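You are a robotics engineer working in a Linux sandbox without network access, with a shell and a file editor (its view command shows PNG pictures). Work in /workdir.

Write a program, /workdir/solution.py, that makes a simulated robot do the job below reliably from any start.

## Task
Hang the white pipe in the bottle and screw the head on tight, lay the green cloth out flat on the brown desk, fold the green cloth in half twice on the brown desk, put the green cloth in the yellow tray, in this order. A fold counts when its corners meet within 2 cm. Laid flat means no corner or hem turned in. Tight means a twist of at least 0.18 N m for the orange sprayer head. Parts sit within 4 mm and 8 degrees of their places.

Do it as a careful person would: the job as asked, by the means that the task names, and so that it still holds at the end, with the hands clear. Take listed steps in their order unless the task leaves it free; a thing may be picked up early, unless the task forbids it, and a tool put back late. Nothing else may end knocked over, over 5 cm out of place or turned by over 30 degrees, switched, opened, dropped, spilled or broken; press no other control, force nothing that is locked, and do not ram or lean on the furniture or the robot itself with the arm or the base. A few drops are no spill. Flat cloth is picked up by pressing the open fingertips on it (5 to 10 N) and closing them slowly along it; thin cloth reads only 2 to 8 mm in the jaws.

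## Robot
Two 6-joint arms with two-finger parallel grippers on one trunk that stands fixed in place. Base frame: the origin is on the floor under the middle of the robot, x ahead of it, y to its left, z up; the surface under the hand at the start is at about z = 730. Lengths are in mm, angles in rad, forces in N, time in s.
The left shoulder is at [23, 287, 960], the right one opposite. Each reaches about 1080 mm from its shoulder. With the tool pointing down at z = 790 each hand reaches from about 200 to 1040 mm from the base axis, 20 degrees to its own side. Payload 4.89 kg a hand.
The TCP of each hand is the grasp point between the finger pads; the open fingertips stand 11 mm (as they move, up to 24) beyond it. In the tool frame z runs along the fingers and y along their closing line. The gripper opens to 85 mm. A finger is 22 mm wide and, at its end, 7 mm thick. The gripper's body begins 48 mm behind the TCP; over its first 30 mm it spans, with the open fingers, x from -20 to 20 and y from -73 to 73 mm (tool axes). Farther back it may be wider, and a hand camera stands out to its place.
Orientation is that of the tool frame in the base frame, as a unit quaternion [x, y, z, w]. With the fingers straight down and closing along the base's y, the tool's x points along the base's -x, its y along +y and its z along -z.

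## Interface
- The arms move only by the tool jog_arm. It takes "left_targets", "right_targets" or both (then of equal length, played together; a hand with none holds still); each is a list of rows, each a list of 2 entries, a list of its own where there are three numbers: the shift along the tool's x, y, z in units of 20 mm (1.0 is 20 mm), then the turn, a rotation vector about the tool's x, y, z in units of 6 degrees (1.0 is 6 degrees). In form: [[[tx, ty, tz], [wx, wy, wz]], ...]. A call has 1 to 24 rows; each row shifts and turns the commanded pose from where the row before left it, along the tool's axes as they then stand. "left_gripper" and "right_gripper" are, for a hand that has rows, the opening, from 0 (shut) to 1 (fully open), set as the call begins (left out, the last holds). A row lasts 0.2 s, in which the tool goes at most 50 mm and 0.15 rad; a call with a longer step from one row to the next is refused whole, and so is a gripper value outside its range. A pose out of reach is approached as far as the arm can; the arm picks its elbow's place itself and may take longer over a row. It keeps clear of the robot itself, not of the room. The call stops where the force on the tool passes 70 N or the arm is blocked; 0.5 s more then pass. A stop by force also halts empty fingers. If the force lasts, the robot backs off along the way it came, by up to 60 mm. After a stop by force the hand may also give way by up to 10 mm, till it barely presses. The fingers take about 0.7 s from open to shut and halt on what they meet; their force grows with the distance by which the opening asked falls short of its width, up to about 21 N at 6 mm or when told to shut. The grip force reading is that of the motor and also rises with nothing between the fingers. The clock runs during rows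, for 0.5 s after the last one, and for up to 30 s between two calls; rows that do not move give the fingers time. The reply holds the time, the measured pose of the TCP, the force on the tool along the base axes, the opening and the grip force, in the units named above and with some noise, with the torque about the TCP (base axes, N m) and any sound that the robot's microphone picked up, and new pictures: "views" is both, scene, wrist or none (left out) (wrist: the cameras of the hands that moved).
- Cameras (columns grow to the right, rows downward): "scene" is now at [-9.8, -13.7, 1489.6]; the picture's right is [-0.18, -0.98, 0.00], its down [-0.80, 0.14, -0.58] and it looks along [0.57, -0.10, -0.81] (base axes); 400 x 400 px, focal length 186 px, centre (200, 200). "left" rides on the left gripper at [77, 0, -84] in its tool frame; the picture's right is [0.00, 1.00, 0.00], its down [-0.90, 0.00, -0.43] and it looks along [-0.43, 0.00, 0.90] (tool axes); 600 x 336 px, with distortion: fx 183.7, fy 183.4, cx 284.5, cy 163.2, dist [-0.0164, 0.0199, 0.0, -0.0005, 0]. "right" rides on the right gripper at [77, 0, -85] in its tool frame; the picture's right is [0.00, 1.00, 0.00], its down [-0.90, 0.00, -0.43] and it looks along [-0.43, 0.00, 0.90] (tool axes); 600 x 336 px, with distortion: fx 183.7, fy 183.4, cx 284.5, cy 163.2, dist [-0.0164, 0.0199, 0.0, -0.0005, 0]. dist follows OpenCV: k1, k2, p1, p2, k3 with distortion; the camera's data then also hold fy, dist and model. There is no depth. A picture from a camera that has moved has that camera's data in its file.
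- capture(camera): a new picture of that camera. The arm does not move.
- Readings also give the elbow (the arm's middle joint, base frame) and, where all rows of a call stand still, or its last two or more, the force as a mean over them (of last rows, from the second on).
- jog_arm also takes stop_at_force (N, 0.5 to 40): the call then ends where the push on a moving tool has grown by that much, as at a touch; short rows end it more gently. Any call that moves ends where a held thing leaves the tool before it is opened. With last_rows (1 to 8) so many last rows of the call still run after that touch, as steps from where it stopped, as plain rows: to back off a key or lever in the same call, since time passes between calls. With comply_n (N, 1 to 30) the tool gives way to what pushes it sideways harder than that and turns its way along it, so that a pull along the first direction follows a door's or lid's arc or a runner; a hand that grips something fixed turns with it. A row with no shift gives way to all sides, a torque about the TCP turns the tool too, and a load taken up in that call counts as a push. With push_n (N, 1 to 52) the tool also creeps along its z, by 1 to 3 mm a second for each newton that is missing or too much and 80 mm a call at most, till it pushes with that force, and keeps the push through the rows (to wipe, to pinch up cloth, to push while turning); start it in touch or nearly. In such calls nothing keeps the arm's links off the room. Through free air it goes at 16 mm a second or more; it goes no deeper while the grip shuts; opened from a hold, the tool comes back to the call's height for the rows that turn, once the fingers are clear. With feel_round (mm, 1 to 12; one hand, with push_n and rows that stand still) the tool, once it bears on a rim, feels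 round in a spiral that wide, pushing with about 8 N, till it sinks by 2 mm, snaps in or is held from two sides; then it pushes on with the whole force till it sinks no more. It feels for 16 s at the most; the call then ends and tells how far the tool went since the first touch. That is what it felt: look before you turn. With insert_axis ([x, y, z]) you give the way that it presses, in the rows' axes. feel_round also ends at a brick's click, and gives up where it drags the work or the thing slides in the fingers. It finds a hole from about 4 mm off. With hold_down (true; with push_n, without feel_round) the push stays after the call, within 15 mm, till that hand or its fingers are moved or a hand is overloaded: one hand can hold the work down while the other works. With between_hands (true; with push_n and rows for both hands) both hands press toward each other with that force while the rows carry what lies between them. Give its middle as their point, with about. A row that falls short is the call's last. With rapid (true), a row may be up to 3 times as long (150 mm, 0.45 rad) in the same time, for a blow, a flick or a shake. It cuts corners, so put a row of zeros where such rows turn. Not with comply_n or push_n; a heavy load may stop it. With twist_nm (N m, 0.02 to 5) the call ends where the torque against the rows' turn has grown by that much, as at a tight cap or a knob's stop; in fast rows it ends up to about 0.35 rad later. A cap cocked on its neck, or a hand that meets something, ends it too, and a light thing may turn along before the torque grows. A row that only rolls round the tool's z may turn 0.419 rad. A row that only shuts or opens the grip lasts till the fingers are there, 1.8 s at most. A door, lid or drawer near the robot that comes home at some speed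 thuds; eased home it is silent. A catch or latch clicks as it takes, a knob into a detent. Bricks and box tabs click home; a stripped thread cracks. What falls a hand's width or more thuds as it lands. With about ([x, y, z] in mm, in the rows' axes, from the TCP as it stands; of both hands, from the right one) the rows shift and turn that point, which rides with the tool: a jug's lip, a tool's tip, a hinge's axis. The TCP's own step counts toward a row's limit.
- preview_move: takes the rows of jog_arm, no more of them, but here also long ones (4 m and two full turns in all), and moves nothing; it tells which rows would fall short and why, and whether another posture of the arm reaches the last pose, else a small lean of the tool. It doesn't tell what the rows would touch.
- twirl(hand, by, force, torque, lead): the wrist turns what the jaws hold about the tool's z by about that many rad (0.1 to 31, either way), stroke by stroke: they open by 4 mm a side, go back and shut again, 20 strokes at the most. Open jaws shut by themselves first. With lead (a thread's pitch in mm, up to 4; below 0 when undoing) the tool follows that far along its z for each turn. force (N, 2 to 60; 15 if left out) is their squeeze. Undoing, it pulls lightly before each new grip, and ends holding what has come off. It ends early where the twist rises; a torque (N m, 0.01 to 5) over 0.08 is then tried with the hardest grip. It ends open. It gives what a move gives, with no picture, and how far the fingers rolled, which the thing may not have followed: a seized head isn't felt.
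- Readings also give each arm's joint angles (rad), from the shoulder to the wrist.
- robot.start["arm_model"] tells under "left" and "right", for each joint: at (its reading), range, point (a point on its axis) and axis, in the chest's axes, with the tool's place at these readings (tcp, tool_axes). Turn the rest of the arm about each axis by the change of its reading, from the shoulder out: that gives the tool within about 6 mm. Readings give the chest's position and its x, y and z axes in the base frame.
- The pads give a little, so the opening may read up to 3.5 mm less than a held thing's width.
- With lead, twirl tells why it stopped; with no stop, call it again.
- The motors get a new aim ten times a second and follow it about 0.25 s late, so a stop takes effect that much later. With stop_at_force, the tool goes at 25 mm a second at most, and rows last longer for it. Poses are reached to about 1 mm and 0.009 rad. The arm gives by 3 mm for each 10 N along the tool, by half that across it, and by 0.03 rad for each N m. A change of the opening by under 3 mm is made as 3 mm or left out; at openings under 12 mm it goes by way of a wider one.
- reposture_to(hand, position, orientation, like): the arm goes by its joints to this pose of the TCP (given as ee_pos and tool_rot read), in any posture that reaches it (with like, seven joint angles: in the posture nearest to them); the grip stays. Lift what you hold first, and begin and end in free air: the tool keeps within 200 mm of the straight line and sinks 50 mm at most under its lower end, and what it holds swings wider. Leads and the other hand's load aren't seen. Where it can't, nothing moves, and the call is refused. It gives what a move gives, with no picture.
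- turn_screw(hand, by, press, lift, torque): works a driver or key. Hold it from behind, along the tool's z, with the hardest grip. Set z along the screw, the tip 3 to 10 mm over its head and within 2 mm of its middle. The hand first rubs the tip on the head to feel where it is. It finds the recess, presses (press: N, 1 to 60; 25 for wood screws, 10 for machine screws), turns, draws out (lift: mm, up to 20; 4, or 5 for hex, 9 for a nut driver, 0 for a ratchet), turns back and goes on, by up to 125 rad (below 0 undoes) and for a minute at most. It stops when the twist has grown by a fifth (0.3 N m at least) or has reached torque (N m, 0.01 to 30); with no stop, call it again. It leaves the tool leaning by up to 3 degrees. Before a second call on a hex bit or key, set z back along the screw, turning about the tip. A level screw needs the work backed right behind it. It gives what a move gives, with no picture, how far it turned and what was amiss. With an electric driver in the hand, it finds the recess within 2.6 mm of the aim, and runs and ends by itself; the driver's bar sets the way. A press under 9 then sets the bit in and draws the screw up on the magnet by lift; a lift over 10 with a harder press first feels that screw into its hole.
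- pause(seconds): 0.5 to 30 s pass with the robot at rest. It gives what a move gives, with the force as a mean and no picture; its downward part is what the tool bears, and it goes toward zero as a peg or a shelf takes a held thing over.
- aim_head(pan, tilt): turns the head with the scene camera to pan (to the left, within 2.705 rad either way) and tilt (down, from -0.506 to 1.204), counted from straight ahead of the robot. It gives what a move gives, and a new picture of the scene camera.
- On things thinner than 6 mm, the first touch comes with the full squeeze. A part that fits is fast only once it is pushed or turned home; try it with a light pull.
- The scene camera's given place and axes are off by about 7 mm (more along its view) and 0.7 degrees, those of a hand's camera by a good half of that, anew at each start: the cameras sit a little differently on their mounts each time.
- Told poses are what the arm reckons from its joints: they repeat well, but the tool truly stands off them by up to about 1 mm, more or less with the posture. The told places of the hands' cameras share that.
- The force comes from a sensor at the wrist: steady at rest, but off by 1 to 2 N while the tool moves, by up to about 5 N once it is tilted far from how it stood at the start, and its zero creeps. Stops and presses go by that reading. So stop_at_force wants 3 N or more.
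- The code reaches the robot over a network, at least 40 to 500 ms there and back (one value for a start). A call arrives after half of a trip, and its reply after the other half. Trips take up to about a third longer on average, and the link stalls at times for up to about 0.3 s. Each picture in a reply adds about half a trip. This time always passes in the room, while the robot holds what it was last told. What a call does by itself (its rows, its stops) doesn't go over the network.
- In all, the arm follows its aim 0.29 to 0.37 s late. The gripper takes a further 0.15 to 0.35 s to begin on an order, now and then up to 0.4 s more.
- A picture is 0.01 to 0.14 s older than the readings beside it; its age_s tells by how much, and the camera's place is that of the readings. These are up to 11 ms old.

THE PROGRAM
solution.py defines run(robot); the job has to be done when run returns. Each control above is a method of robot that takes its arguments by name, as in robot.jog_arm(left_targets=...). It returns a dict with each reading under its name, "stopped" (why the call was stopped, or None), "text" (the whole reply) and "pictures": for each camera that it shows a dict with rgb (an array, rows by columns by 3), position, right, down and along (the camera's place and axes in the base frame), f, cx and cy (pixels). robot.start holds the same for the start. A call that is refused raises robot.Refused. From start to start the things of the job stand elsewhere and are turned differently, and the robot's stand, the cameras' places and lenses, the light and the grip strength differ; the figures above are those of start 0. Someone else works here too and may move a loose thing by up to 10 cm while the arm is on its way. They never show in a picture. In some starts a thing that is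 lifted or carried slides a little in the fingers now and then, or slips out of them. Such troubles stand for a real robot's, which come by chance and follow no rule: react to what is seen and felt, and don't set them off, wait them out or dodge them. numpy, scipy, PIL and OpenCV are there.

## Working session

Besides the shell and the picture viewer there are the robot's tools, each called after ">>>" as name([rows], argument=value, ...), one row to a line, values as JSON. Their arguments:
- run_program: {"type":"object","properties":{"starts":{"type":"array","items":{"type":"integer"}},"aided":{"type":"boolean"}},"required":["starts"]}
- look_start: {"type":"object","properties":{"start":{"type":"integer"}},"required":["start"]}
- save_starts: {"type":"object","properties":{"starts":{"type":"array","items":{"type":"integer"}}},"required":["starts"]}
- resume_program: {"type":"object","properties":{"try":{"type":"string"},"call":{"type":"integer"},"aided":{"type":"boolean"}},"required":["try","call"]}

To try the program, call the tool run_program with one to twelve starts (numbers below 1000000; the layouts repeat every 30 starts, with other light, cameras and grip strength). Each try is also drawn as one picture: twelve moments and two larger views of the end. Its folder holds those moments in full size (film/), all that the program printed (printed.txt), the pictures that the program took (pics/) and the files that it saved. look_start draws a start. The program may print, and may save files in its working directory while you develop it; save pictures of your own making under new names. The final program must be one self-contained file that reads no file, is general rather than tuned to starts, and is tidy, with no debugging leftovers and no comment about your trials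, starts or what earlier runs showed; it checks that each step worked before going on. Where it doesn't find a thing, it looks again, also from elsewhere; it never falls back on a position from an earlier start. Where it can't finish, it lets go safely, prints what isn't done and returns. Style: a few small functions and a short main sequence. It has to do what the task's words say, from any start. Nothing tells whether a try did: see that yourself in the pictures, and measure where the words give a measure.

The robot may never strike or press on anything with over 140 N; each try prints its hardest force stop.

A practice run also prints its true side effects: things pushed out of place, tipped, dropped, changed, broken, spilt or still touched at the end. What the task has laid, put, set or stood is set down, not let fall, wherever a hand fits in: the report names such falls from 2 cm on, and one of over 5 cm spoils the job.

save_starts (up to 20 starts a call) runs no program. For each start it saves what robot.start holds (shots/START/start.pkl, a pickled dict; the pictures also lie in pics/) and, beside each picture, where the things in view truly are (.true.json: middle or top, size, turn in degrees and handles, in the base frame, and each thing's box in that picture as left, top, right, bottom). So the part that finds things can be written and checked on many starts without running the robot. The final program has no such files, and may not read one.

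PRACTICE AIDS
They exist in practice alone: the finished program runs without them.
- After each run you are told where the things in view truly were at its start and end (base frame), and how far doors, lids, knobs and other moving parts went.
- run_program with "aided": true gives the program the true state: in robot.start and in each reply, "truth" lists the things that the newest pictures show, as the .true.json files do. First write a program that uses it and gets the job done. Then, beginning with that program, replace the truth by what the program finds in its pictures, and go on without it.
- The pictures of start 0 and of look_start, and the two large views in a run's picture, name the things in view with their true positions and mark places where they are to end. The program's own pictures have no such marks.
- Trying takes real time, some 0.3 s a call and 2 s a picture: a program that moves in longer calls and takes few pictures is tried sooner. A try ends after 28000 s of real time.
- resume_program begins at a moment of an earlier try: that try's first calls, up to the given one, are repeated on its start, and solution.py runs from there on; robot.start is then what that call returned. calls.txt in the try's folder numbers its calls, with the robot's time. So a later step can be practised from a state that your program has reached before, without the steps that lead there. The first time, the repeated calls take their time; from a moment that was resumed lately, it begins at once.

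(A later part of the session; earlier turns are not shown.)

```bash
cd /workdir/dev; cat dbg.py pre.py flat.py arc.py e28.py; cat sq.sh mk.sh
```

```text
import pickle, os, sys, time, traceback
def things(r):
    return {x['name']: x for x in r.get('truth') or []}
def fmt(x):
    if isinstance(x, np.ndarray): return str(np.round(x, 1).tolist())
    if isinstance(x, (float, np.floating)): return '%.2f' % x
    return str(x)
def log(*a):
    with open('log.txt', 'a') as f: print(*[fmt(x) for x in a], file=f)
def extra(r):
    return [l[:200] for l in r['text'].split('\n') if not l.startswith(('left_', 'right_', 'chest', 'head pan', 't:', 'right joints', 'left joints', 'stops so far'))]
def truth_line(r):
    T = things(r); out = []
    for k in ('small bottle', 'suction pipe', 'orange sprayer head', 'yellow tray'):
        if k in T: out.append('%s %s y%d t%d' % (k.split()[-1], [int(v) for v in T[k]['centre']], T[k]['yaw'], T[k]['tilt']))
    c = T.get('green cloth')
    if c: out.append('cloth %s %.2f top %d' % ([[int(v) for v in p] for p in c['own_corners']], c['lies_open'], c['top_z']))
    return out
class Spy:
    def __init__(s, robot):
        s.r = robot; s.start = robot.start; s.Refused = robot.Refused; s.n = 0; s.seen = {}; s.last = robot.start; s.truth = things(robot.start)
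    def __getattr__(s, name):
        def call(**kw):
            r = getattr(s.r, name)(**kw); s.n += 1
            f = sys._getframe(1); who = []
            while f is not None:
                if f.f_code.co_filename.endswith('solution.py') and f.f_code.co_name not in ('jog', 'travel', 'go', 'shift', 'run', 'look', 'main', '<listcomp>'): who.append(f.f_code.co_name)
                f = f.f_back
            who = '<'.join(who[:3])
            s.truth.update(things(r))
            if name == 'capture':
                cam = kw['camera']
                pickle.dump(dict(pic=r['pictures'][cam], truth=things(r), who=who, cam=cam, **({'shift': s.rig.camera_shift[cam]} if getattr(s.__dict__.get('rig'), 'camera_shift', {}).get(cam, np.zeros(1)).any() else {}), now={k: v for k, v in s.last.items() if k.startswith(('left_', 'right_'))}), open('c%03d.pkl' % s.n, 'wb'))
                log('#%d' % s.n, 'capture', cam, who)
            elif 't' in r and 'left_ee_pos' in r:
                s.last = r
                hs = [h for h in HANDS if h + '_targets' in kw or kw.get('hand') == h]
                log('#%d' % s.n, 't%.0f' % r['t'], who, {k: v for k, v in kw.items() if not k.endswith('_targets')} or '', *['%s %s F%s Tz%.2f w%.1f g%.0f' % (h[0], r[h + '_ee_pos'], [round(v) for v in r[h + '_ft_force']], r[h + '_torque'][2], r[h + '_width'], r[h + '_grasp_force']) for h in hs], *extra(r))
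            else: log('#%d' % s.n, name, who, r['text'][:300].replace('\n', ' | '))
            new = [l for l in truth_line(r) if s.seen.get(l.split()[0]) != l]
            for l in new: s.seen[l.split()[0]] = l
            if new: log('      =', *new)
            return r
        return call

def begin(robot):
    robot = Spy(robot); rig = Rig(robot); robot.rig = rig
    if 'left' in robot.start.get('pictures', {}) and robot.start['t'] == 0:
        for h in HANDS: rig.camera_shift[h] = camera_error(View(robot.start['pictures'][h]), *rig.pose(h))
    else:
        for h in HANDS:
            if rig.width(h) > 80: rig.camera_shift[h] = camera_error(rig.look(h), *rig.pose(h))
    log('shift', *rig.camera_shift.values())
    return robot, rig
def work_y(robot):
    t = robot.truth['yellow tray']; a = np.radians(t['yaw'])
    return max(t['centre'][1] + 135 * abs(np.sin(a)) + 113 * abs(np.cos(a)) + 210, 70)
LAY = [(594,196),(634,144),(540,185),(583,212),(713,280),(691,148),(584,294),(571,212),(707,222),(602,219),(635,299),(595,271),(639,293),(632,118),(648,342),(657,351),(589,209),(645,240),(617,284),(713,117),(683,246),(615,275),(502,239),(662,330),(652,204),(691,235),(582,201),(584,170),(624,182),(563,337)]
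def layout(robot):
    c = robot.truth['green cloth']['centre']
    return int(np.argmin([dist(c[:2], p) for p in LAY]))
def show(cs): log('corners', *[np.r_[c.fit * 100, c.place[:2], np.cross(*c.sides)[2]].round().astype(int) for c in cs])
def TK(robot): return np.array(robot.truth['green cloth']['own_corners'])
def which(robot, p): return int(np.argmin(np.linalg.norm(TK(robot)[:, :2] - p[:2], axis=1)))
def handed(c): return np.cross(*c.sides)[2] > 0
V = {}

def pinch_corner(rig, hand, c, k, prefer=np.pi):
    j = 1 - k
    return pinch(rig, hand, c.place + 18 * (c.sides[0] + c.sides[1]), across(c.sides[j], prefer))

def take_tip(rig, cloth):
    tip, inward = cloth.tip(unit([.4, 1, 0]))
    drag(rig, {'left': (tip + 4 * inward, across(inward))}, -75 * inward)
    cloth = survey(rig, tip - 35 * inward, 260); cs = cloth.corners(); show(cs)
    tip, inward = cloth.tip(-inward)
    for c in cs:
        if c.fit > 0.5 and dist(c.place, tip) < 30:
            log('! clean'); return pinch_corner(rig, 'left', c, 1), unit(sum(c.sides)), handed(c)
    return pinch(rig, 'left', tip + 16 * inward, across(inward)), inward, None

def unfurl(rig, y, cloth):
    held, inward, face = take_tip(rig, cloth)
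    R0 = rig.pose('left')[1]; trailed = False; ways = [-Y, -Y + 2 * X, -Y - 2 * X]
    for step in range(7):
        if rig.width('left') < .4: return
        if not trailed:
            rig.go('right', *PARK['right'])
            trail(rig, y + 30, turned(R0, inward, ways[step // 2 % 3]))
        trailed = not trailed
        cloth = survey(rig, [510, y - 40, 0], 330 if trailed else 400, 'right')
        A = at(rig.pose('left')[0], DESK); cs = [c for c in cloth.corners() if c.fit > .5 and dist(c.place, A) > 190]; show(cs)
        near = [(c, k) for c in cs if c.fit > 0.55 for k in (0, 1) if dist(A, c.place) < SIDES[k] + 5 and c.sides[k] @ unit(A - c.place) > (0.7 if handed(c) == (not face) and face is not None else 0.9)]
        if near:
            c, k = near[0]; log('! B%d/%d' % (which(rig.robot, c.place), k))
            if pinch_corner(rig, 'right', c, k):
                ahead = np.sign(np.cross(c.sides[k], c.sides[1 - k])[2])
                span = fling_both(rig, y, {'left': turned(R0, inward, -Y - ahead * X), 'right': turned(rig.pose('right')[1], c.sides[k], Y)}, SIDES[k] + 10, SIDES[1 - k] - 15, ahead)
                if span < SIDES[k] - 25 and rig.width('right') > .4: return ahead
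                trailed = True
            let_go(rig, ['right'])
        elif trailed:
            hems = sorted([(*hem_spot(cloth, c, k, 70), c, k) for c in cs if dist(c.place, A) > 280 for k in (0, 1)], key=lambda o: o[1])
            if hems and hems[0][1] < 14:
                p, _, c, k = hems[0]; e, n = c.sides[k], c.sides[1 - k]; log('! hem%d/%d' % (which(rig.robot, c.place), k))
                ahead = -np.sign(np.cross(e, n)[2]) * -1; n = n + 0.5 * e
            else:
                tip, n = cloth.tip(-Y); e = normal(n); p = tip + 45 * n; ahead = 1; log('! tip')
            if pinch(rig, 'right', p, across(e)):
                fling_both(rig, y, {'left': turned(R0, inward, -Y), 'right': turned(rig.pose('right')[1], n, Y)}, 380, 245, ahead, 550 + 140 * ahead)
            let_go(rig, ['right'])

def spread(rig, y, a, b, k):
    if all(pinch_corner(rig, h, c, k, np.pi - SIDE[h] * .5) for h, c in zip(HANDS, (a, b))):
        ahead = np.sign(np.cross(b.sides[k], b.sides[1 - k])[2])
        fling_both(rig, y, {h: turned(rig.pose(h)[1], c.sides[k], -SIDE[h] * Y) for h, c in zip(HANDS, (a, b))}, SIDES[k] - 38, SIDES[1 - k] - 15, ahead)
        return ahead

def report(cloth):
    b = cloth.box(); log('! [%dx%d g%d a%d]' % (b.depth, b.width, max(cloth.gaps()), cloth.area() / SIDES[0] / SIDES[1] * 100))

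def lies_flat(cloth, slack=0):
    b = cloth.box()
    return min(b.depth, b.width) > 267 - slack and max(b.depth, b.width) > 305 - slack and max(cloth.gaps()) < 17 + slack and cloth.area() > 0.89 * SIDES[0] * SIDES[1] - 300 * slack

def lay_flat(rig, y, cloth):
    for n in range(4):
        cs = cloth.corners(); show(cs); edges = open_edges(cs)
        ahead = spread(rig, y, *edges[0]) if edges and cloth.area() > 30000 else unfurl(rig, y, cloth)
        let_go(rig, HANDS); rig.go('right', *PARK['right'])
        cloth = survey(rig, [530, y, 0], 440); report(cloth)
        if ahead and lies_flat(cloth, 22):
            b = cloth.box()
            drag(rig, {h: (b.middle - ahead * (b.depth / 2 - 20) * b.ahead + SIDE[h] * (b.width / 2 - 22) * b.left, tool_down(np.pi)) for h in HANDS}, -ahead * 50 * b.ahead)
            rig.go('right', *PARK['right'])
            cloth = survey(rig, b.middle - ahead * 50 * b.ahead - 30 * X, 440); report(cloth)
        if lies_flat(cloth, n): return cloth, ahead

def pairs(robot):
    K = TK(robot); return [int(dist(K[i], K[j])) for i, j in combinations(range(4), 2)]


def state(robot, tag):
    K = TK(robot); log('!', tag, pairs(robot), 'z', [int(z - 730) for z in K[:, 2]], 't%d' % (robot.truth['green cloth']['top_z'] - 730))

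def pinch_all(rig, spots, opening=42, press=7):
    touch_down(rig, spots, opening)
    rig.jog({h: [STILL] * 5 for h in spots}, {h: 0 for h in spots}, push_n=press)
    rig.travel({h: [(rig.pose(h)[0] + 6 * UP, None)] for h in spots}, step=4, grip={h: 0 for h in spots})
    log('! p', *[rig.width(h) for h in spots])

def tip_of(rig, hand):
    p, R = rig.pose(hand); return p + 25 * R[:, 2]

def arc(rig, ends, forward, lean, rise=0.8):
    routes = {}
    for h, end in ends.items():
        start, R0 = tip_of(rig, h), rig.pose(h)[1]; routes[h] = []
        for a in np.arange(1, 13) / 12:
            R = turn(np.cross(UP, forward) * lean * a) @ R0
            tip = start + (end - start) * (1 - np.cos(np.pi * a)) / 2 + UP * np.sin(np.pi * a) * dist(start, end) / 2 * rise
            routes[h].append((tip - 25 * R[:, 2], R))
    rig.travel(routes, step=18)

def release(rig, hands, forward, lean):
    rig.travel({h: [(rig.pose(h)[0] + 27 * np.sin(lean) * UP + 5 * forward, None)] * 2 for h in hands}, grip={h: 55 for h in hands})
    rig.travel({h: [(rig.pose(h)[0] - 80 * rig.pose(h)[1][:, 2], None)] for h in hands})

def iron(rig, spots, forward, height):
    rig.travel({h: [(at(p - 42 * forward, 850), R), (at(p - 42 * forward, TOUCH + height), R)] for h, (p, R) in spots.items()}, grip={h: 0 for h in spots})
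    rig.travel({h: [(at(p - 8 * forward, TOUCH + height), R)] for h, (p, R) in spots.items()}, step=8)
    rig.jog({h: [STILL] * 3 for h in spots}, push_n=6)
    lift(rig, spots, 60)

def far_edge(robot, forward, n):
    K = TK(robot); return K[np.argsort(-K @ forward)[:n]]


def press(rig, spots, force=8):
    touch_down(rig, spots, 0)
    rig.jog({h: [STILL] * 2 for h in spots}, push_n=force)
    lift(rig, spots, 60)

def fold_once(rig, y, cloth, ahead):
    b = cloth.box()
    press(rig, {h: (b.middle + ahead * (b.depth / 2 - 19) * b.ahead + SIDE[h] * (b.width / 2 - 18) * b.left, across(b.ahead, SIDE[h] * np.pi / 2)) for h in HANDS})
    pinch_all(rig, {h: (b.middle + SIDE[h] * (b.width / 2 - 14) * b.left, across(b.ahead, SIDE[h] * np.pi / 2)) for h in HANDS}, 52, 7)
    fling_both(rig, y, {h: turned(rig.pose(h)[1], b.ahead, X) for h in HANDS}, b.width - 30, b.depth / 2 - 15, 1, 630)
    let_go(rig, HANDS, 35); rig.go('right', *PARK['right']); state(rig.robot, 'F1')
    cloth = survey(rig, [560, y, 0], 330); report(cloth)
    return cloth

def under(p, R, opening):
    """The TCP that puts the lower fingertip at p."""
    return p - R @ [0, -np.sign(R[2, 1]) * (opening / 2 + 7), 25 - 14 * (opening / 85) ** 3]

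def scoop(rig, hand, corner, along, inward, reach, camera):
    helper = 'left' if hand == 'right' else 'right'; W = 70
    rig.go(hand, *PARK[hand])
    pinch_all(rig, {helper: (corner + V['in'] * inward + 17 * along, tool_down(camera[0], 0.3 * inward))}, 48, 7)
    rig.go(helper, at(rig.pose(helper)[0] - 5 * along, TOUCH + V['h']), step=10); state(rig.robot, 'up')
    R = tool_down(camera[1], -1.05 * inward)
    start = under(at(corner - 35 * along + 8 * inward, DESK), R, W)
    rig.travel({hand: [(start + 150 * UP - 120 * inward, R), (start + 15 * UP - 40 * inward, R)]}, grip={hand: W})
    rig.go(hand, start - 10 * UP - 40 * inward, R, step=4, stop_at_force=4)
    start[2] = rig.pose(hand)[0][2] + 3; log('! z%.1f' % (start[2] - under(at(corner, DESK), R, W)[2]))
    rig.go(hand, start, R); rig.look(hand)
    rig.travel({hand: [(start + 65 * along, R), (start + (35 + reach) * along + 12 * inward, R)]}, step=10); rig.look(hand)
    rig.go(helper, at(rig.pose(helper)[0] - 12 * along, TOUCH + 12), step=10)
    rig.grip(helper, 40, 2); rig.shift(helper, 120 * UP + 60 * inward); state(rig.robot, 'in')
    survey(rig, corner + 70 * along + 110 * inward - 20 * X, 330, helper)
    rig.go(helper, *PARK[helper])
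    return R, W

def fold_twice(rig, y, cloth):
    b = cloth.box(); f = -b.left; K = TK(rig.robot); L = dist(K[np.argmax(K[:, 1])], K[np.argmin(K[:, 1])])
    free = K.mean(0); corner = at(free - L / 2 * f + 138 * b.ahead, DESK)
    R, W = scoop(rig, 'left', corner, -b.ahead, f, 80, (bearing(f), bearing(-b.ahead)))
    near, far = far_edge(rig.robot, -f, 2).mean(0), far_edge(rig.robot, f, 2).mean(0)
    f = unit(at(far, 0) - at(near, 0)); side = normal(f); R = tool_down(bearing(-side), -1.05 * f)
    rig.go('left', at(under(near + 18 * f + V['lat'] * side, R, W), rig.pose('left')[0][2]), R, step=8)
    rig.grip('left', 0, 3); log('! w', rig.width('left')); state(rig.robot, 'shut'); rig.look('left')
    far = far_edge(rig.robot, f, 2).mean(0)
    arc(rig, {'left': at(far - 24 * f + V['lat'] * side, DESK + 14)}, f, 1.05 + V['lean'], 0.75); state(rig.robot, 'held')
    rig.travel({'left': [(rig.pose('left')[0] + 10 * UP, None)] * 2}, grip={'left': 24})
    rig.shift('left', -70 * rig.pose('left')[1][:, 2], step=15); state(rig.robot, 'F2')
    cloth = survey(rig, far - 80 * f + 40 * side, 280); report(cloth)
    return f, side, L

def transfer(rig, f, side, L):
    K = at(np.median(TK(rig.robot), 0), DESK)
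    R, W = scoop(rig, 'right', K - L / 2 * f, f, side, L / 2 - V['lat2'], (bearing(-side), bearing(f)))
    K = at(np.median(TK(rig.robot), 0), DESK)
    rig.go('right', at(under(K + 18 * side - V['lat2'] * f, R, W), rig.pose('right')[0][2]), R, step=8)
    rig.grip('right', 0, 3); log('! w', rig.width('right')); rig.look('right')
    p = K - V['lat2'] * f; D = tool_down(bearing(f))
    rig.travel({'right': [(at(p + 40 * side, TOUCH + 80), None), (at(p + 100 * side, TOUCH + 200), D), (at(p + 100 * side + 50 * Y, TOUCH + 200), D), (at(p + 125 * side, TOUCH + 125), D)]}, step=20); state(rig.robot, 'air')
    rig.travel({'right': [(at(p + 110 * side, TOUCH + 105), D), (at(p + 60 * side, TOUCH + 55), D), (at(p - 5 * side, TOUCH + 14), tool_down(bearing(f), -0.4 * side))]}, step=12)
    rig.travel({'right': [(rig.pose('right')[0] + 6 * UP, None)] * 2}, grip={'right': 30})
    rig.shift('right', -70 * rig.pose('right')[1][:, 2], step=15); state(rig.robot, 'T'); rig.go('right', *PARK['right'])
    cloth = survey(rig, p + 40 * side, 280); report(cloth)

def run(robot):
    robot, rig = begin(robot); y = work_y(robot) if 'yellow tray' in robot.truth else 150
    n = layout(robot) if robot.start['t'] == 0 else int(robot.start['t'] * 10)
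    V.update({'in': [55, 70][n % 2]}, h=[50, 70][n // 2 % 2], lat=[50, 62][n // 4 % 2], lean=0.6, lat2=[40, 65][n // 3 % 2]); log('!', V)
    done = lay_flat(rig, y, survey(rig, np.array(robot.truth['green cloth']['centre']), 280)) if robot.start['t'] == 0 else (Cloth(rig.look('left'), robot.truth['green cloth']['centre']), -1)
    if done:
        log('! |'); y = max(y, 170)
        cloth = fold_once(rig, y, done[0], done[1] or 1)
        transfer(rig, *fold_twice(rig, y, cloth))
#!/bin/bash
# sq.sh run: compact sequence; part after '|' only with a second argument
python3 /workdir/dev/seq.py $1 | sed -e 's/p(\([0-9.]*\)\/[0-9]*)/p\1/g' -e "s/'//g" -e 's/, /,/g' | if [ -n "$2" ]; then sed -e 's/}.*|/} /' -e 's/ p([^)]*)//g' -e 's/#[0-9]*:[0-9]* //g'; else cat; fi
#!/bin/bash
cd /workdir/dev; cat "$@" > ../solution.py; python3 -m py_compile ../solution.py
```

```bash
cd /workdir/dev
sed -e "s/V.update({'in': \[55, 70\]\[n % 2\]}, h=\[50, 70\]\[n \/\/ 2 % 2\]/V.update({'in': 70}, h=[25, 38][n % 2]/" -e "s/lat=\[50, 62\]\[n \/\/ 4 % 2\]/lat=[50, 62][n \/\/ 2 % 2]/" e28.py > e29.py; grep -n "V.update" e29.py
sed -i 's/for n in range(4):/for n in range(6):/' flat.py
./mk.sh core.py see.py cloth.py dbg.py pre.py flat.py arc.py e29.py; cat sheet.py seq.py top.py mix.py zc.py tlib.py
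```

```text
69:    V.update({'in': 70}, h=[25, 38][n % 2], lat=[50, 62][n // 2 % 2], lean=0.6, lat2=[40, 65][n // 3 % 2]); log('!', V)
#!/usr/bin/env python3
"""sheet.py run cols pitch half [who-substring] [starts]: top views of the survey captures, one row per start"""
exec(open('/workdir/dev/tlib.py').read())
run, cols, pitch, half = sys.argv[1], int(sys.argv[2]), float(sys.argv[3]), float(sys.argv[4]); key = sys.argv[5] if len(sys.argv) > 5 else 'survey'
ims = []
for r in sorted(glob.glob(f'/workdir/runs/{run}_start*'), key=lambda r: int(r.split('start')[1])):
    if len(sys.argv) > 6 and r.split('start')[1] not in sys.argv[6].split(','): continue
    row = []
    for f in sorted(glob.glob(r + '/c*.pkl')):
        d = pickle.load(open(f, 'rb'))
        if key not in d['who'] or d['cam'] == 'scene': continue
        v, p, R, T, d = load(f); c = T.get('green cloth')
        ctr = np.array(c['centre'] if c else v.eye, float); P = Plan(v, ctr, half, 731, pitch)
        im = np.ascontiguousarray(np.clip(P.rgb[::-1, ::-1] * 115 / max(np.median(P.rgb[P.seen]), 30), 0, 255).astype(np.uint8))
        for i, k in enumerate(c['own_corners'] if c else []):
            u = (int((ctr[1] + half - k[1]) / pitch), int((ctr[0] + half - k[0]) / pitch))
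            cv2.circle(im, u, 2, (255, 0, 0), -1); cv2.putText(im, str(i), (u[0] + 3, u[1] - 3), 0, .35, (255, 255, 0))
        cv2.putText(im, r.split('start')[1] + '/' + f[-7:-4] + (' %.2f' % c['lies_open'] if c else ''), (2, 10), 0, .35, (255, 255, 255)); row.append(im)
    if cols > 0: ims += (row + [np.zeros((1, 1, 3))] * cols)[:cols] if len(row) <= cols else row[-cols:]
    else: ims += row
tile(ims, int(os.environ.get('W', abs(cols))))
#!/usr/bin/env python3
"""seq.py run: per start, the sequence of surveys and sweeps"""
import sys,glob,re
for r in sorted(glob.glob(f'/workdir/runs/{sys.argv[1]}_start*'), key=lambda r: int(r.split('start')[1])):
    out=[];op='';ok=''
    for l in open(r+'/log.txt'):
        m=re.search(r'cloth \[\[.*\]\] ([0-9.]+) top',l)
        if m: op=m.group(1)[-2:] if m.group(1)[0]=='0' else '100'
        if 'capture' in l and 'survey' in l: out.append('%s:%s'%(l.split()[0],op))
        m=re.search(r"^#\d+ t\d+ pinch\S* \{[^}]*gripper': 0.0\}",l)
        if m and 'push_n' not in l: out.append('p('+','.join('%s/%s'%w for w in re.findall(r' w([0-9.]+) g(\d+)',l))+')')
        if 'span' in l: out.append(('D' if 'diag' in l else 'S')+l.split('span')[1].split()[0].split('.')[0])
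        if 'left the tool' in l: out.append('SLIP')
        if 'out of reach' in l: out.append('REACH')
        if 'blocked' in l or 'its limit' in l: out.append('HIT')
        if l.startswith('!'): out.append(l[1:].strip())
    print(r.split('start')[1]+':',' '.join(out))
#!/usr/bin/env python3
"""top.py cols pitch half pkls: top views centred on the true cloth"""
exec(open('/workdir/dev/tlib.py').read())
cols,pitch,half=int(sys.argv[1]),float(sys.argv[2]),float(sys.argv[3]); ims=[]
for f in sys.argv[4:]:
    if not f.endswith('.pkl'): r,s,n=f.split('/'); f=f'/workdir/runs/{r}_start{s}/c{int(n):03d}.pkl'
    v,p,R,T,d=load(f); c=T.get('green cloth'); ctr=np.array(c['centre'] if c else v.eye,float)
    P=Plan(v,ctr,half,732,pitch)
    im=np.ascontiguousarray(np.clip(P.rgb[::-1, ::-1] * 125 / max(np.median(P.rgb[P.seen]), 30), 0, 255).astype(np.uint8))
    for i,k in enumerate(c['own_corners'] if c else []):
        q=v.on_plane(v.pixels([k]),732)[0]
        u=(int((ctr[1]+half-q[1])/pitch),int((ctr[0]+half-q[0])/pitch)); cv2.circle(im,u,2,(255,0,0),-1); cv2.putText(im,'%d:%d'%(i,k[2]-730),(u[0]+3,u[1]-3),0,.4,(255,255,0))
    cv2.putText(im,f.split('runs/')[1].replace('_start','/')[:-4]+(' %.2f top %d'%(c['lies_open'],c['top_z']-730) if c else ''),(2,12),0,.4,(255,255,255)); ims.append(im)
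tile(ims,cols)
#!/usr/bin/env python3
"""mix.py run_dir cols [half pitch]: all captures of a run: top views for surveys, raw crops otherwise"""
exec(open('/workdir/dev/tlib.py').read())
r,cols=sys.argv[1],int(sys.argv[2]); half,pitch=(float(sys.argv[3]),float(sys.argv[4])) if len(sys.argv)>3 else (190,1.13); ims=[]
for f in sorted(glob.glob(f'/workdir/runs/{r}/c*.pkl'))[int(os.environ.get('A',0)):int(os.environ.get('B',99))]:
    v,p,R,T,d=load(f); c=T.get('green cloth')
    if 'begin' in d['who']: continue
    if 'survey' in d['who'] and c:
        ctr=np.array(c['centre'],float); P=Plan(v,ctr,half,732,pitch)
        im=np.ascontiguousarray(np.clip(P.rgb[::-1, ::-1] * 125 / max(np.median(P.rgb[P.seen]), 30), 0, 255).astype(np.uint8))
        for i,k in enumerate(c['own_corners']):
            q=v.on_plane(v.pixels([k]),732)[0]
            u=(int((ctr[1]+half-q[1])/pitch),int((ctr[0]+half-q[0])/pitch)); cv2.circle(im,u,2,(255,0,0),-1); cv2.putText(im,'%d:%d'%(i,k[2]-730),(u[0]+3,u[1]-3),0,.4,(255,255,0))
    else: im=np.ascontiguousarray(v.rgb[:, 116:452] if v.rgb.shape[1]>500 else cv2.resize(v.rgb,(336,336)))
    cv2.putText(im,f[-7:-4]+(' %.2f top %d'%(c['lies_open'],c['top_z']-730) if c else ''),(2,12),0,.4,(255,255,255)); ims.append(im)
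tile(ims,cols)
#!/usr/bin/env python3
"""zc.py cols half run/start/call:corner ... zoom on corners"""
exec(open('/workdir/dev/tlib.py').read())
ims=[]; half=float(sys.argv[2])
for a in sys.argv[3:]:
    f,i=a.split(':'); r,s,n=f.split('/'); v,p,R,T,d=load(f'/workdir/runs/{r}_start{s}/c{int(n):03d}.pkl'); K=np.array(T['green cloth']['own_corners']); i=int(i)
    ctr=K[i]+unit(K.mean(0)-K[i])*20; pitch=half/75
    Q=Plan(v,ctr,half,732,pitch); im=np.ascontiguousarray(np.clip(Q.rgb[::-1, ::-1] * 125 / np.median(Q.rgb[Q.seen]), 0, 255).astype(np.uint8))
    cv2.circle(im,(int((ctr[1]+half-K[i][1])/pitch),int((ctr[0]+half-K[i][0])/pitch)),2,(255,0,0),-1)
    cv2.putText(im,a[4:]+' z%d'%(K[i][2]-730),(2,12),0,.4,(255,255,255)); cv2.putText(im,'%d %d'%(dist(K[i],K[i-1]),dist(K[i],K[i-3])),(2,145),0,.4,(255,255,255)); ims.append(im)
tile(ims,int(sys.argv[1]))
import pickle, glob, copy, sys, os
exec(open('/workdir/dev/core.py').read()); exec(open('/workdir/dev/see.py').read())
np.set_printoptions(precision=1, suppress=True, linewidth=170)
_cal = {}
def start_cal(s, h):
    if (s, h) not in _cal:
        d = pickle.load(open(f'/workdir/shots/{s}/start.pkl', 'rb'))
        _cal[s, h] = camera_error(View(d['pictures'][h]), np.array(d[h + '_ee_pos']), Rot.from_quat(d[h + '_tool_rot']).as_matrix())
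    return _cal[s, h]
def load(f):
    d = pickle.load(open(f, 'rb')); h = d['cam']; s = int(f.split('_start')[1].split('/')[0])
    if h == 'scene': return View(d['pic']), None, None, d['truth'], d
    p, R = np.array(d['now'][h + '_ee_pos']), Rot.from_quat(d['now'][h + '_tool_rot']).as_matrix()
    sh = d['shift'] if 'shift' in d else start_cal(s, h)
    v = View(d['pic'], R @ sh)
    for part in gripper_parts(d['now'][h + '_width']): v.hide(p + part @ R.T)
    return v, p, R, d['truth'], d
def tile(ims, cols, out='/workdir/tmp/m.png'):
    ims = [np.clip(i if i.ndim == 3 else np.dstack([i] * 3), 0, 255).astype(np.uint8) for i in ims]
    H, W = max(i.shape[0] for i in ims), max(i.shape[1] for i in ims); M = np.zeros((H * ((len(ims) + cols - 1) // cols), W * cols, 3), np.uint8)
    for k, im in enumerate(ims): M[k // cols * H:k // cols * H + im.shape[0], k % cols * W:k % cols * W + im.shape[1]] = im
    cv2.imwrite(out, M[..., ::-1])
```

>>> run_program(starts=[0,1,2,3,5,6,7,8,9,10,11,12], aided=true)

```text
start 0: the program ran to its end; ended at 289 s after 127 calls; force stops 0; side effects: none; picture: runs/037_start0/film.png
truly, at the start (base frame, mm): small bottle middle [513.0, -252.0, 809.0], turned 88.0 degrees; suction pipe middle [563.0, -395.0, 741.0], turned 88.0 degrees; orange sprayer head middle [613.0, -270.0, 764.0], turned 88.0 degrees; green cloth middle [594.0, 196.0, 753.0], its own corners [[619.0, 189.0, 734.0], [629.0, 97.0, 747.0], [576.0, 127.0, 737.0], [641.0, 296.0, 732.0]], 19% lying open; brown desk top [613.0, -95.0, 730.0], turned -90.0 degrees; round tray top [566.0, -333.0, 734.0], turned 88.0 degrees; yellow tray middle [566.0, -333.0, 756.0], turned 88.0 degrees
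truly, at the end (base frame, mm): small bottle middle [513.0, -252.0, 809.0], turned 88.0 degrees; suction pipe middle [563.0, -395.0, 741.0], turned 88.0 degrees; orange sprayer head middle [613.0, -270.0, 764.0], turned 88.0 degrees; green cloth middle [615.0, 109.0, 742.0], its own corners [[539.0, 69.0, 739.0], [549.0, 54.0, 733.0], [558.0, 1.0, 731.0], [653.0, 209.0, 737.0]], 27% lying open; brown desk top [613.0, -95.0, 730.0], turned -90.0 degrees; round tray top [566.0, -333.0, 734.0], turned 88.0 degrees; yellow tray middle [566.0, -333.0, 756.0], turned 88.0 degrees

start 1: the program ran to its end; ended at 319 s after 127 calls; force stops 0; side effects: none; picture: runs/037_start1/film.png
truly, at the start (base frame, mm): small bottle middle [596.0, -223.0, 809.0], turned 64.0 degrees; suction pipe middle [582.0, -373.0, 741.0], turned 64.0 degrees; orange sprayer head middle [679.0, -281.0, 764.0], turned 64.0 degrees; green cloth middle [634.0, 144.0, 752.0], its own corners [[660.0, 129.0, 731.0], [658.0, 44.0, 746.0], [577.0, 119.0, 761.0], [695.0, 241.0, 732.0]], 22% lying open; brown desk top [713.0, -145.0, 730.0], turned -90.0 degrees; round tray top [610.0, -319.0, 734.0], turned 64.0 degrees; yellow tray middle [610.0, -319.0, 756.0], turned 64.0 degrees
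truly, at the end (base frame, mm): small bottle middle [596.0, -223.0, 809.0], turned 64.0 degrees; suction pipe middle [582.0, -373.0, 741.0], turned 64.0 degrees; orange sprayer head middle [679.0, -281.0, 764.0], turned 64.0 degrees; green cloth middle [577.0, 93.0, 744.0], its own corners [[505.0, 56.0, 742.0], [507.0, 56.0, 734.0], [513.0, 71.0, 751.0], [516.0, 48.0, 747.0]], 15% lying open; brown desk top [713.0, -145.0, 730.0], turned -90.0 degrees; round tray top [610.0, -319.0, 734.0], turned 64.0 degrees; yellow tray middle [610.0, -319.0, 756.0], turned 64.0 degrees

start 2: the program ran to its end; ended at 287 s after 128 calls; force stops 0; side effects: none; picture: runs/037_start2/film.png
truly, at the start (base frame, mm): small bottle middle [401.0, -266.0, 809.0], turned 163.0 degrees; suction pipe middle [552.0, -256.0, 741.0], turned 163.0 degrees; orange sprayer head middle [446.0, -175.0, 764.0], turned 163.0 degrees; green cloth middle [540.0, 185.0, 749.0], its own corners [[590.0, 203.0, 732.0], [637.0, 119.0, 758.0], [498.0, 191.0, 731.0], [552.0, 293.0, 738.0]], 27% lying open; brown desk top [613.0, -45.0, 730.0], turned -90.0 degrees; round tray top [494.0, -237.0, 734.0], turned 163.0 degrees; yellow tray middle [494.0, -237.0, 756.0], turned 163.0 degrees
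truly, at the end (base frame, mm): small bottle middle [401.0, -266.0, 809.0], turned 163.0 degrees; suction pipe middle [552.0, -256.0, 741.0], turned 163.0 degrees; orange sprayer head middle [446.0, -175.0, 764.0], turned 163.0 degrees; green cloth middle [572.0, 131.0, 742.0], its own corners [[514.0, 60.0, 739.0], [573.0, 90.0, 732.0], [488.0, 76.0, 731.0], [512.0, 44.0, 742.0]], 27% lying open; brown desk top [613.0, -45.0, 730.0], turned -90.0 degrees; round tray top [494.0, -237.0, 734.0], turned 163.0 degrees; yellow tray middle [494.0, -237.0, 756.0], turned 163.0 degrees

start 3: the program ran to its end; ended at 294 s after 127 calls; force stops 0; side effects: none; picture: runs/037_start3/film.png
truly, at the start (base frame, mm): small bottle middle [558.0, -317.0, 809.0], turned 136.0 degrees; suction pipe middle [698.0, -375.0, 741.0], turned 136.0 degrees; orange sprayer head middle [639.0, -255.0, 764.0], turned 136.0 degrees; green cloth middle [583.0, 212.0, 752.0], its own corners [[627.0, 196.0, 731.0], [616.0, 111.0, 741.0], [529.0, 259.0, 733.0], [650.0, 283.0, 731.0]], 23% lying open; brown desk top [663.0, -95.0, 730.0], turned -90.0 degrees; round tray top [654.0, -332.0, 734.0], turned 136.0 degrees; yellow tray middle [654.0, -332.0, 756.0], turned 136.0 degrees
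truly, at the end (base frame, mm): small bottle middle [558.0, -317.0, 809.0], turned 136.0 degrees; suction pipe middle [698.0, -375.0, 741.0], turned 136.0 degrees; orange sprayer head middle [639.0, -255.0, 764.0], turned 136.0 degrees; green cloth middle [646.0, 128.0, 743.0], its own corners [[613.0, 17.0, 731.0], [655.0, 9.0, 731.0], [539.0, 105.0, 731.0], [739.0, 149.0, 740.0]], 33% lying open; brown desk top [663.0, -95.0, 730.0], turned -90.0 degrees; round tray top [654.0, -332.0, 734.0], turned 136.0 degrees; yellow tray middle [654.0, -332.0, 756.0], turned 136.0 degrees

start 5: the program ran to its end; ended at 326 s after 142 calls; force stops 0; side effects: none; picture: runs/037_start5/film.png
truly, at the start (base frame, mm): small bottle middle [686.0, -351.0, 809.0], turned -155.0 degrees; suction pipe middle [792.0, -243.0, 741.0], turned -155.0 degrees; orange sprayer head middle [658.0, -254.0, 764.0], turned -155.0 degrees; green cloth middle [691.0, 148.0, 754.0], its own corners [[717.0, 156.0, 735.0], [756.0, 76.0, 739.0], [649.0, 138.0, 787.0], [696.0, 270.0, 731.0]], 23% lying open; brown desk top [713.0, -145.0, 730.0], turned -90.0 degrees; round tray top [736.0, -268.0, 734.0], turned -155.0 degrees; yellow tray middle [736.0, -268.0, 756.0], turned -155.0 degrees
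truly, at the end (base frame, mm): small bottle middle [686.0, -351.0, 809.0], turned -155.0 degrees; suction pipe middle [792.0, -243.0, 741.0], turned -155.0 degrees; orange sprayer head middle [658.0, -254.0, 764.0], turned -155.0 degrees; green cloth middle [603.0, 104.0, 743.0], its own corners [[543.0, 41.0, 735.0], [544.0, 52.0, 738.0], [533.0, 43.0, 734.0], [535.0, 44.0, 736.0]], 19% lying open; brown desk top [713.0, -145.0, 730.0], turned -90.0 degrees; round tray top [736.0, -268.0, 734.0], turned -155.0 degrees; yellow tray middle [736.0, -268.0, 756.0], turned -155.0 degrees

start 6: the program ran to its end; ended at 313 s after 127 calls; force stops 0; side effects: none; picture: runs/037_start6/film.png
truly, at the start (base frame, mm): small bottle middle [437.0, -352.0, 809.0], turned -162.0 degrees; suction pipe middle [555.0, -257.0, 741.0], turned -162.0 degrees; orange sprayer head middle [421.0, -253.0, 764.0], turned -162.0 degrees; green cloth middle [584.0, 294.0, 752.0], its own corners [[612.0, 296.0, 731.0], [642.0, 221.0, 745.0], [592.0, 204.0, 731.0], [602.0, 397.0, 731.0]], 20% lying open; brown desk top [613.0, -45.0, 730.0], turned -90.0 degrees; round tray top [496.0, -275.0, 734.0], turned -162.0 degrees; yellow tray middle [496.0, -275.0, 756.0], turned -162.0 degrees
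truly, at the end (base frame, mm): small bottle middle [437.0, -352.0, 809.0], turned -162.0 degrees; suction pipe middle [555.0, -257.0, 741.0], turned -162.0 degrees; orange sprayer head middle [421.0, -253.0, 764.0], turned -162.0 degrees; green cloth middle [609.0, 129.0, 742.0], its own corners [[529.0, 78.0, 738.0], [614.0, 3.0, 731.0], [521.0, 111.0, 731.0], [707.0, 130.0, 737.0]], 30% lying open; brown desk top [613.0, -45.0, 730.0], turned -90.0 degrees; round tray top [496.0, -275.0, 734.0], turned -162.0 degrees; yellow tray middle [496.0, -275.0, 756.0], turned -162.0 degrees

start 7: the program ran to its end; ended at 291 s after 126 calls; force stops 0; side effects: none; picture: runs/037_start7/film.png
truly, at the start (base frame, mm): small bottle middle [754.0, -464.0, 809.0], turned -93.0 degrees; suction pipe middle [706.0, -320.0, 741.0], turned -93.0 degrees; orange sprayer head middle [654.0, -444.0, 764.0], turned -93.0 degrees; green cloth middle [571.0, 212.0, 749.0], its own corners [[601.0, 203.0, 731.0], [627.0, 126.0, 739.0], [527.0, 196.0, 766.0], [609.0, 335.0, 732.0]], 23% lying open; brown desk top [663.0, -45.0, 730.0], turned -90.0 degrees; round tray top [702.0, -382.0, 734.0], turned -93.0 degrees; yellow tray middle [702.0, -382.0, 756.0], turned -93.0 degrees
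truly, at the end (base frame, mm): small bottle middle [754.0, -464.0, 809.0], turned -93.0 degrees; suction pipe middle [706.0, -320.0, 741.0], turned -93.0 degrees; orange sprayer head middle [654.0, -444.0, 764.0], turned -93.0 degrees; green cloth middle [651.0, 124.0, 747.0], its own corners [[630.0, 25.0, 734.0], [656.0, 66.0, 731.0], [653.0, 74.0, 732.0], [697.0, 53.0, 744.0]], 21% lying open; brown desk top [663.0, -45.0, 730.0], turned -90.0 degrees; round tray top [702.0, -382.0, 734.0], turned -93.0 degrees

start 8: the program ran to its end; ended at 287 s after 129 calls; force stops 0; side effects: none; picture: runs/037_start8/film.png
truly, at the start (base frame, mm): small bottle middle [666.0, -435.0, 809.0], turned -93.0 degrees; suction pipe middle [618.0, -291.0, 741.0], turned -93.0 degrees; orange sprayer head middle [567.0, -415.0, 764.0], turned -93.0 degrees; green cloth middle [707.0, 222.0, 753.0], its own corners [[738.0, 220.0, 731.0], [760.0, 141.0, 742.0], [659.0, 180.0, 755.0], [739.0, 330.0, 732.0]], 21% lying open; brown desk top [713.0, -45.0, 730.0], turned -90.0 degrees; round tray top [615.0, -352.0, 734.0], turned -93.0 degrees; yellow tray middle [615.0, -352.0, 756.0], turned -93.0 degrees
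truly, at the end (base frame, mm): small bottle middle [666.0, -435.0, 809.0], turned -93.0 degrees; suction pipe middle [618.0, -291.0, 741.0], turned -93.0 degrees; orange sprayer head middle [567.0, -415.0, 764.0], turned -93.0 degrees; green cloth middle [603.0, 197.0, 733.0], its own corners [[521.0, 49.0, 739.0], [522.0, 50.0, 732.0], [566.0, 361.0, 731.0], [573.0, 354.0, 733.0]], 50% lying open; brown desk top [713.0, -45.0, 730.0], turned -90.0 degrees; round tray top [615.0, -352.0, 734.0], turned -93.0 degrees; yellow tray middle [615.0, -352.0, 756.0], turned -93.0 degrees

start 9: the program ran to its end; ended at 281 s after 126 calls; force stops 0; side effects: none; picture: runs/037_start9/film.png
truly, at the start (base frame, mm): small bottle middle [610.0, -424.0, 809.0], turned 165.0 degrees; suction pipe middle [761.0, -408.0, 741.0], turned 165.0 degrees; orange sprayer head middle [650.0, -331.0, 764.0], turned 165.0 degrees; green cloth middle [602.0, 219.0, 749.0], its own corners [[633.0, 225.0, 731.0], [660.0, 147.0, 740.0], [547.0, 193.0, 748.0], [613.0, 328.0, 731.0]], 22% lying open; brown desk top [613.0, -45.0, 730.0], turned -90.0 degrees; round tray top [701.0, -391.0, 734.0], turned 165.0 degrees; yellow tray middle [701.0, -391.0, 756.0], turned 165.0 degrees
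truly, at the end (base frame, mm): small bottle middle [610.0, -424.0, 809.0], turned 165.0 degrees; suction pipe middle [761.0, -408.0, 741.0], turned 165.0 degrees; orange sprayer head middle [650.0, -331.0, 764.0], turned 165.0 degrees; green cloth middle [623.0, 144.0, 743.0], its own corners [[557.0, 81.0, 734.0], [554.0, 57.0, 731.0], [656.0, 135.0, 732.0], [574.0, 70.0, 743.0]], 27% lying open; brown desk top [613.0, -45.0, 730.0], turned -90.0 degrees; round tray top [701.0, -391.0, 734.0], turned 165.0 degrees

start 10: the program ran to its end; ended at 356 s after 144 calls; force stops 0; side effects: none; picture: runs/037_start10/film.png
truly, at the start (base frame, mm): small bottle middle [440.0, -398.0, 809.0], turned 150.0 degrees; suction pipe middle [590.0, -422.0, 741.0], turned 150.0 degrees; orange sprayer head middle [504.0, -319.0, 764.0], turned 150.0 degrees; green cloth middle [635.0, 299.0, 753.0], its own corners [[689.0, 287.0, 731.0], [678.0, 206.0, 761.0], [588.0, 329.0, 731.0], [693.0, 385.0, 735.0]], 25% lying open; brown desk top [663.0, 5.0, 730.0], turned -90.0 degrees; round tray top [537.0, -391.0, 734.0], turned 150.0 degrees; yellow tray middle [537.0, -391.0, 756.0], turned 150.0 degrees
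truly, at the end (base frame, mm): small bottle middle [440.0, -398.0, 809.0], turned 150.0 degrees; suction pipe middle [590.0, -422.0, 741.0], turned 150.0 degrees; orange sprayer head middle [504.0, -319.0, 764.0], turned 150.0 degrees; green cloth middle [679.0, 110.0, 747.0], its own corners [[629.0, 66.0, 736.0], [711.0, 14.0, 759.0], [748.0, 1.0, 737.0], [753.0, 115.0, 731.0]], 31% lying open; brown desk top [663.0, 5.0, 730.0], turned -90.0 degrees; round tray top [537.0, -391.0, 734.0], turned 150.0 degrees; yellow tray middle [537.0, -391.0, 756.0], turned 150.0 degrees

start 11: the program ran to its end; ended at 296 s after 127 calls; force stops 0; side effects: none; picture: runs/037_start11/film.png
truly, at the start (base frame, mm): small bottle middle [690.0, -290.0, 809.0], turned -34.0 degrees; suction pipe middle [542.0, -256.0, 741.0], turned -34.0 degrees; orange sprayer head middle [622.0, -364.0, 764.0], turned -34.0 degrees; green cloth middle [595.0, 271.0, 751.0], its own corners [[631.0, 279.0, 733.0], [664.0, 188.0, 757.0], [587.0, 191.0, 731.0], [611.0, 375.0, 732.0]], 21% lying open; brown desk top [663.0, 5.0, 730.0], turned -90.0 degrees; round tray top [593.0, -291.0, 734.0], turned -34.0 degrees; yellow tray middle [593.0, -291.0, 756.0], turned -34.0 degrees
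truly, at the end (base frame, mm): small bottle middle [690.0, -290.0, 809.0], turned -34.0 degrees; suction pipe middle [542.0, -256.0, 741.0], turned -34.0 degrees; orange sprayer head middle [622.0, -364.0, 764.0], turned -34.0 degrees; green cloth middle [610.0, 113.0, 747.0], its own corners [[556.0, 40.0, 735.0], [555.0, 47.0, 734.0], [518.0, 54.0, 731.0], [641.0, 90.0, 786.0]], 20% lying open; brown desk top [663.0, 5.0, 730.0], turned -90.0 degrees; round tray top [593.0, -291.0, 734.0], turned -34.0 degrees; yellow tray middle [593.0, -291.0, 756.0], turned -34.0 degrees

start 12: the program ran to its end; ended at 299 s after 127 calls; force stops 0; side effects: none; picture: runs/037_start12/film.png
truly, at the start (base frame, mm): small bottle middle [555.0, -285.0, 809.0], turned 81.0 degrees; suction pipe middle [586.0, -434.0, 741.0], turned 81.0 degrees; orange sprayer head middle [651.0, -317.0, 764.0], turned 81.0 degrees; green cloth middle [639.0, 293.0, 754.0], its own corners [[671.0, 287.0, 731.0], [678.0, 211.0, 742.0], [621.0, 201.0, 736.0], [672.0, 389.0, 736.0]], 20% lying open; brown desk top [713.0, -45.0, 730.0], turned -90.0 degrees; round tray top [597.0, -373.0, 734.0], turned 81.0 degrees; yellow tray middle [597.0, -373.0, 756.0], turned 81.0 degrees
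truly, at the end (base frame, mm): small bottle middle [555.0, -285.0, 809.0], turned 81.0 degrees; suction pipe middle [586.0, -434.0, 741.0], turned 81.0 degrees; orange sprayer head middle [651.0, -317.0, 764.0], turned 81.0 degrees; green cloth middle [614.0, 124.0, 744.0], its own corners [[533.0, 73.0, 733.0], [531.0, 74.0, 731.0], [572.0, 52.0, 731.0], [651.0, 170.0, 738.0]], 24% lying open; brown desk top [713.0, -45.0, 730.0], turned -90.0 degrees; round tray top [597.0, -373.0, 734.0], turned 81.0 degrees; yellow tray middle [597.0, -373.0, 756.0], turned 81.0 degrees
```

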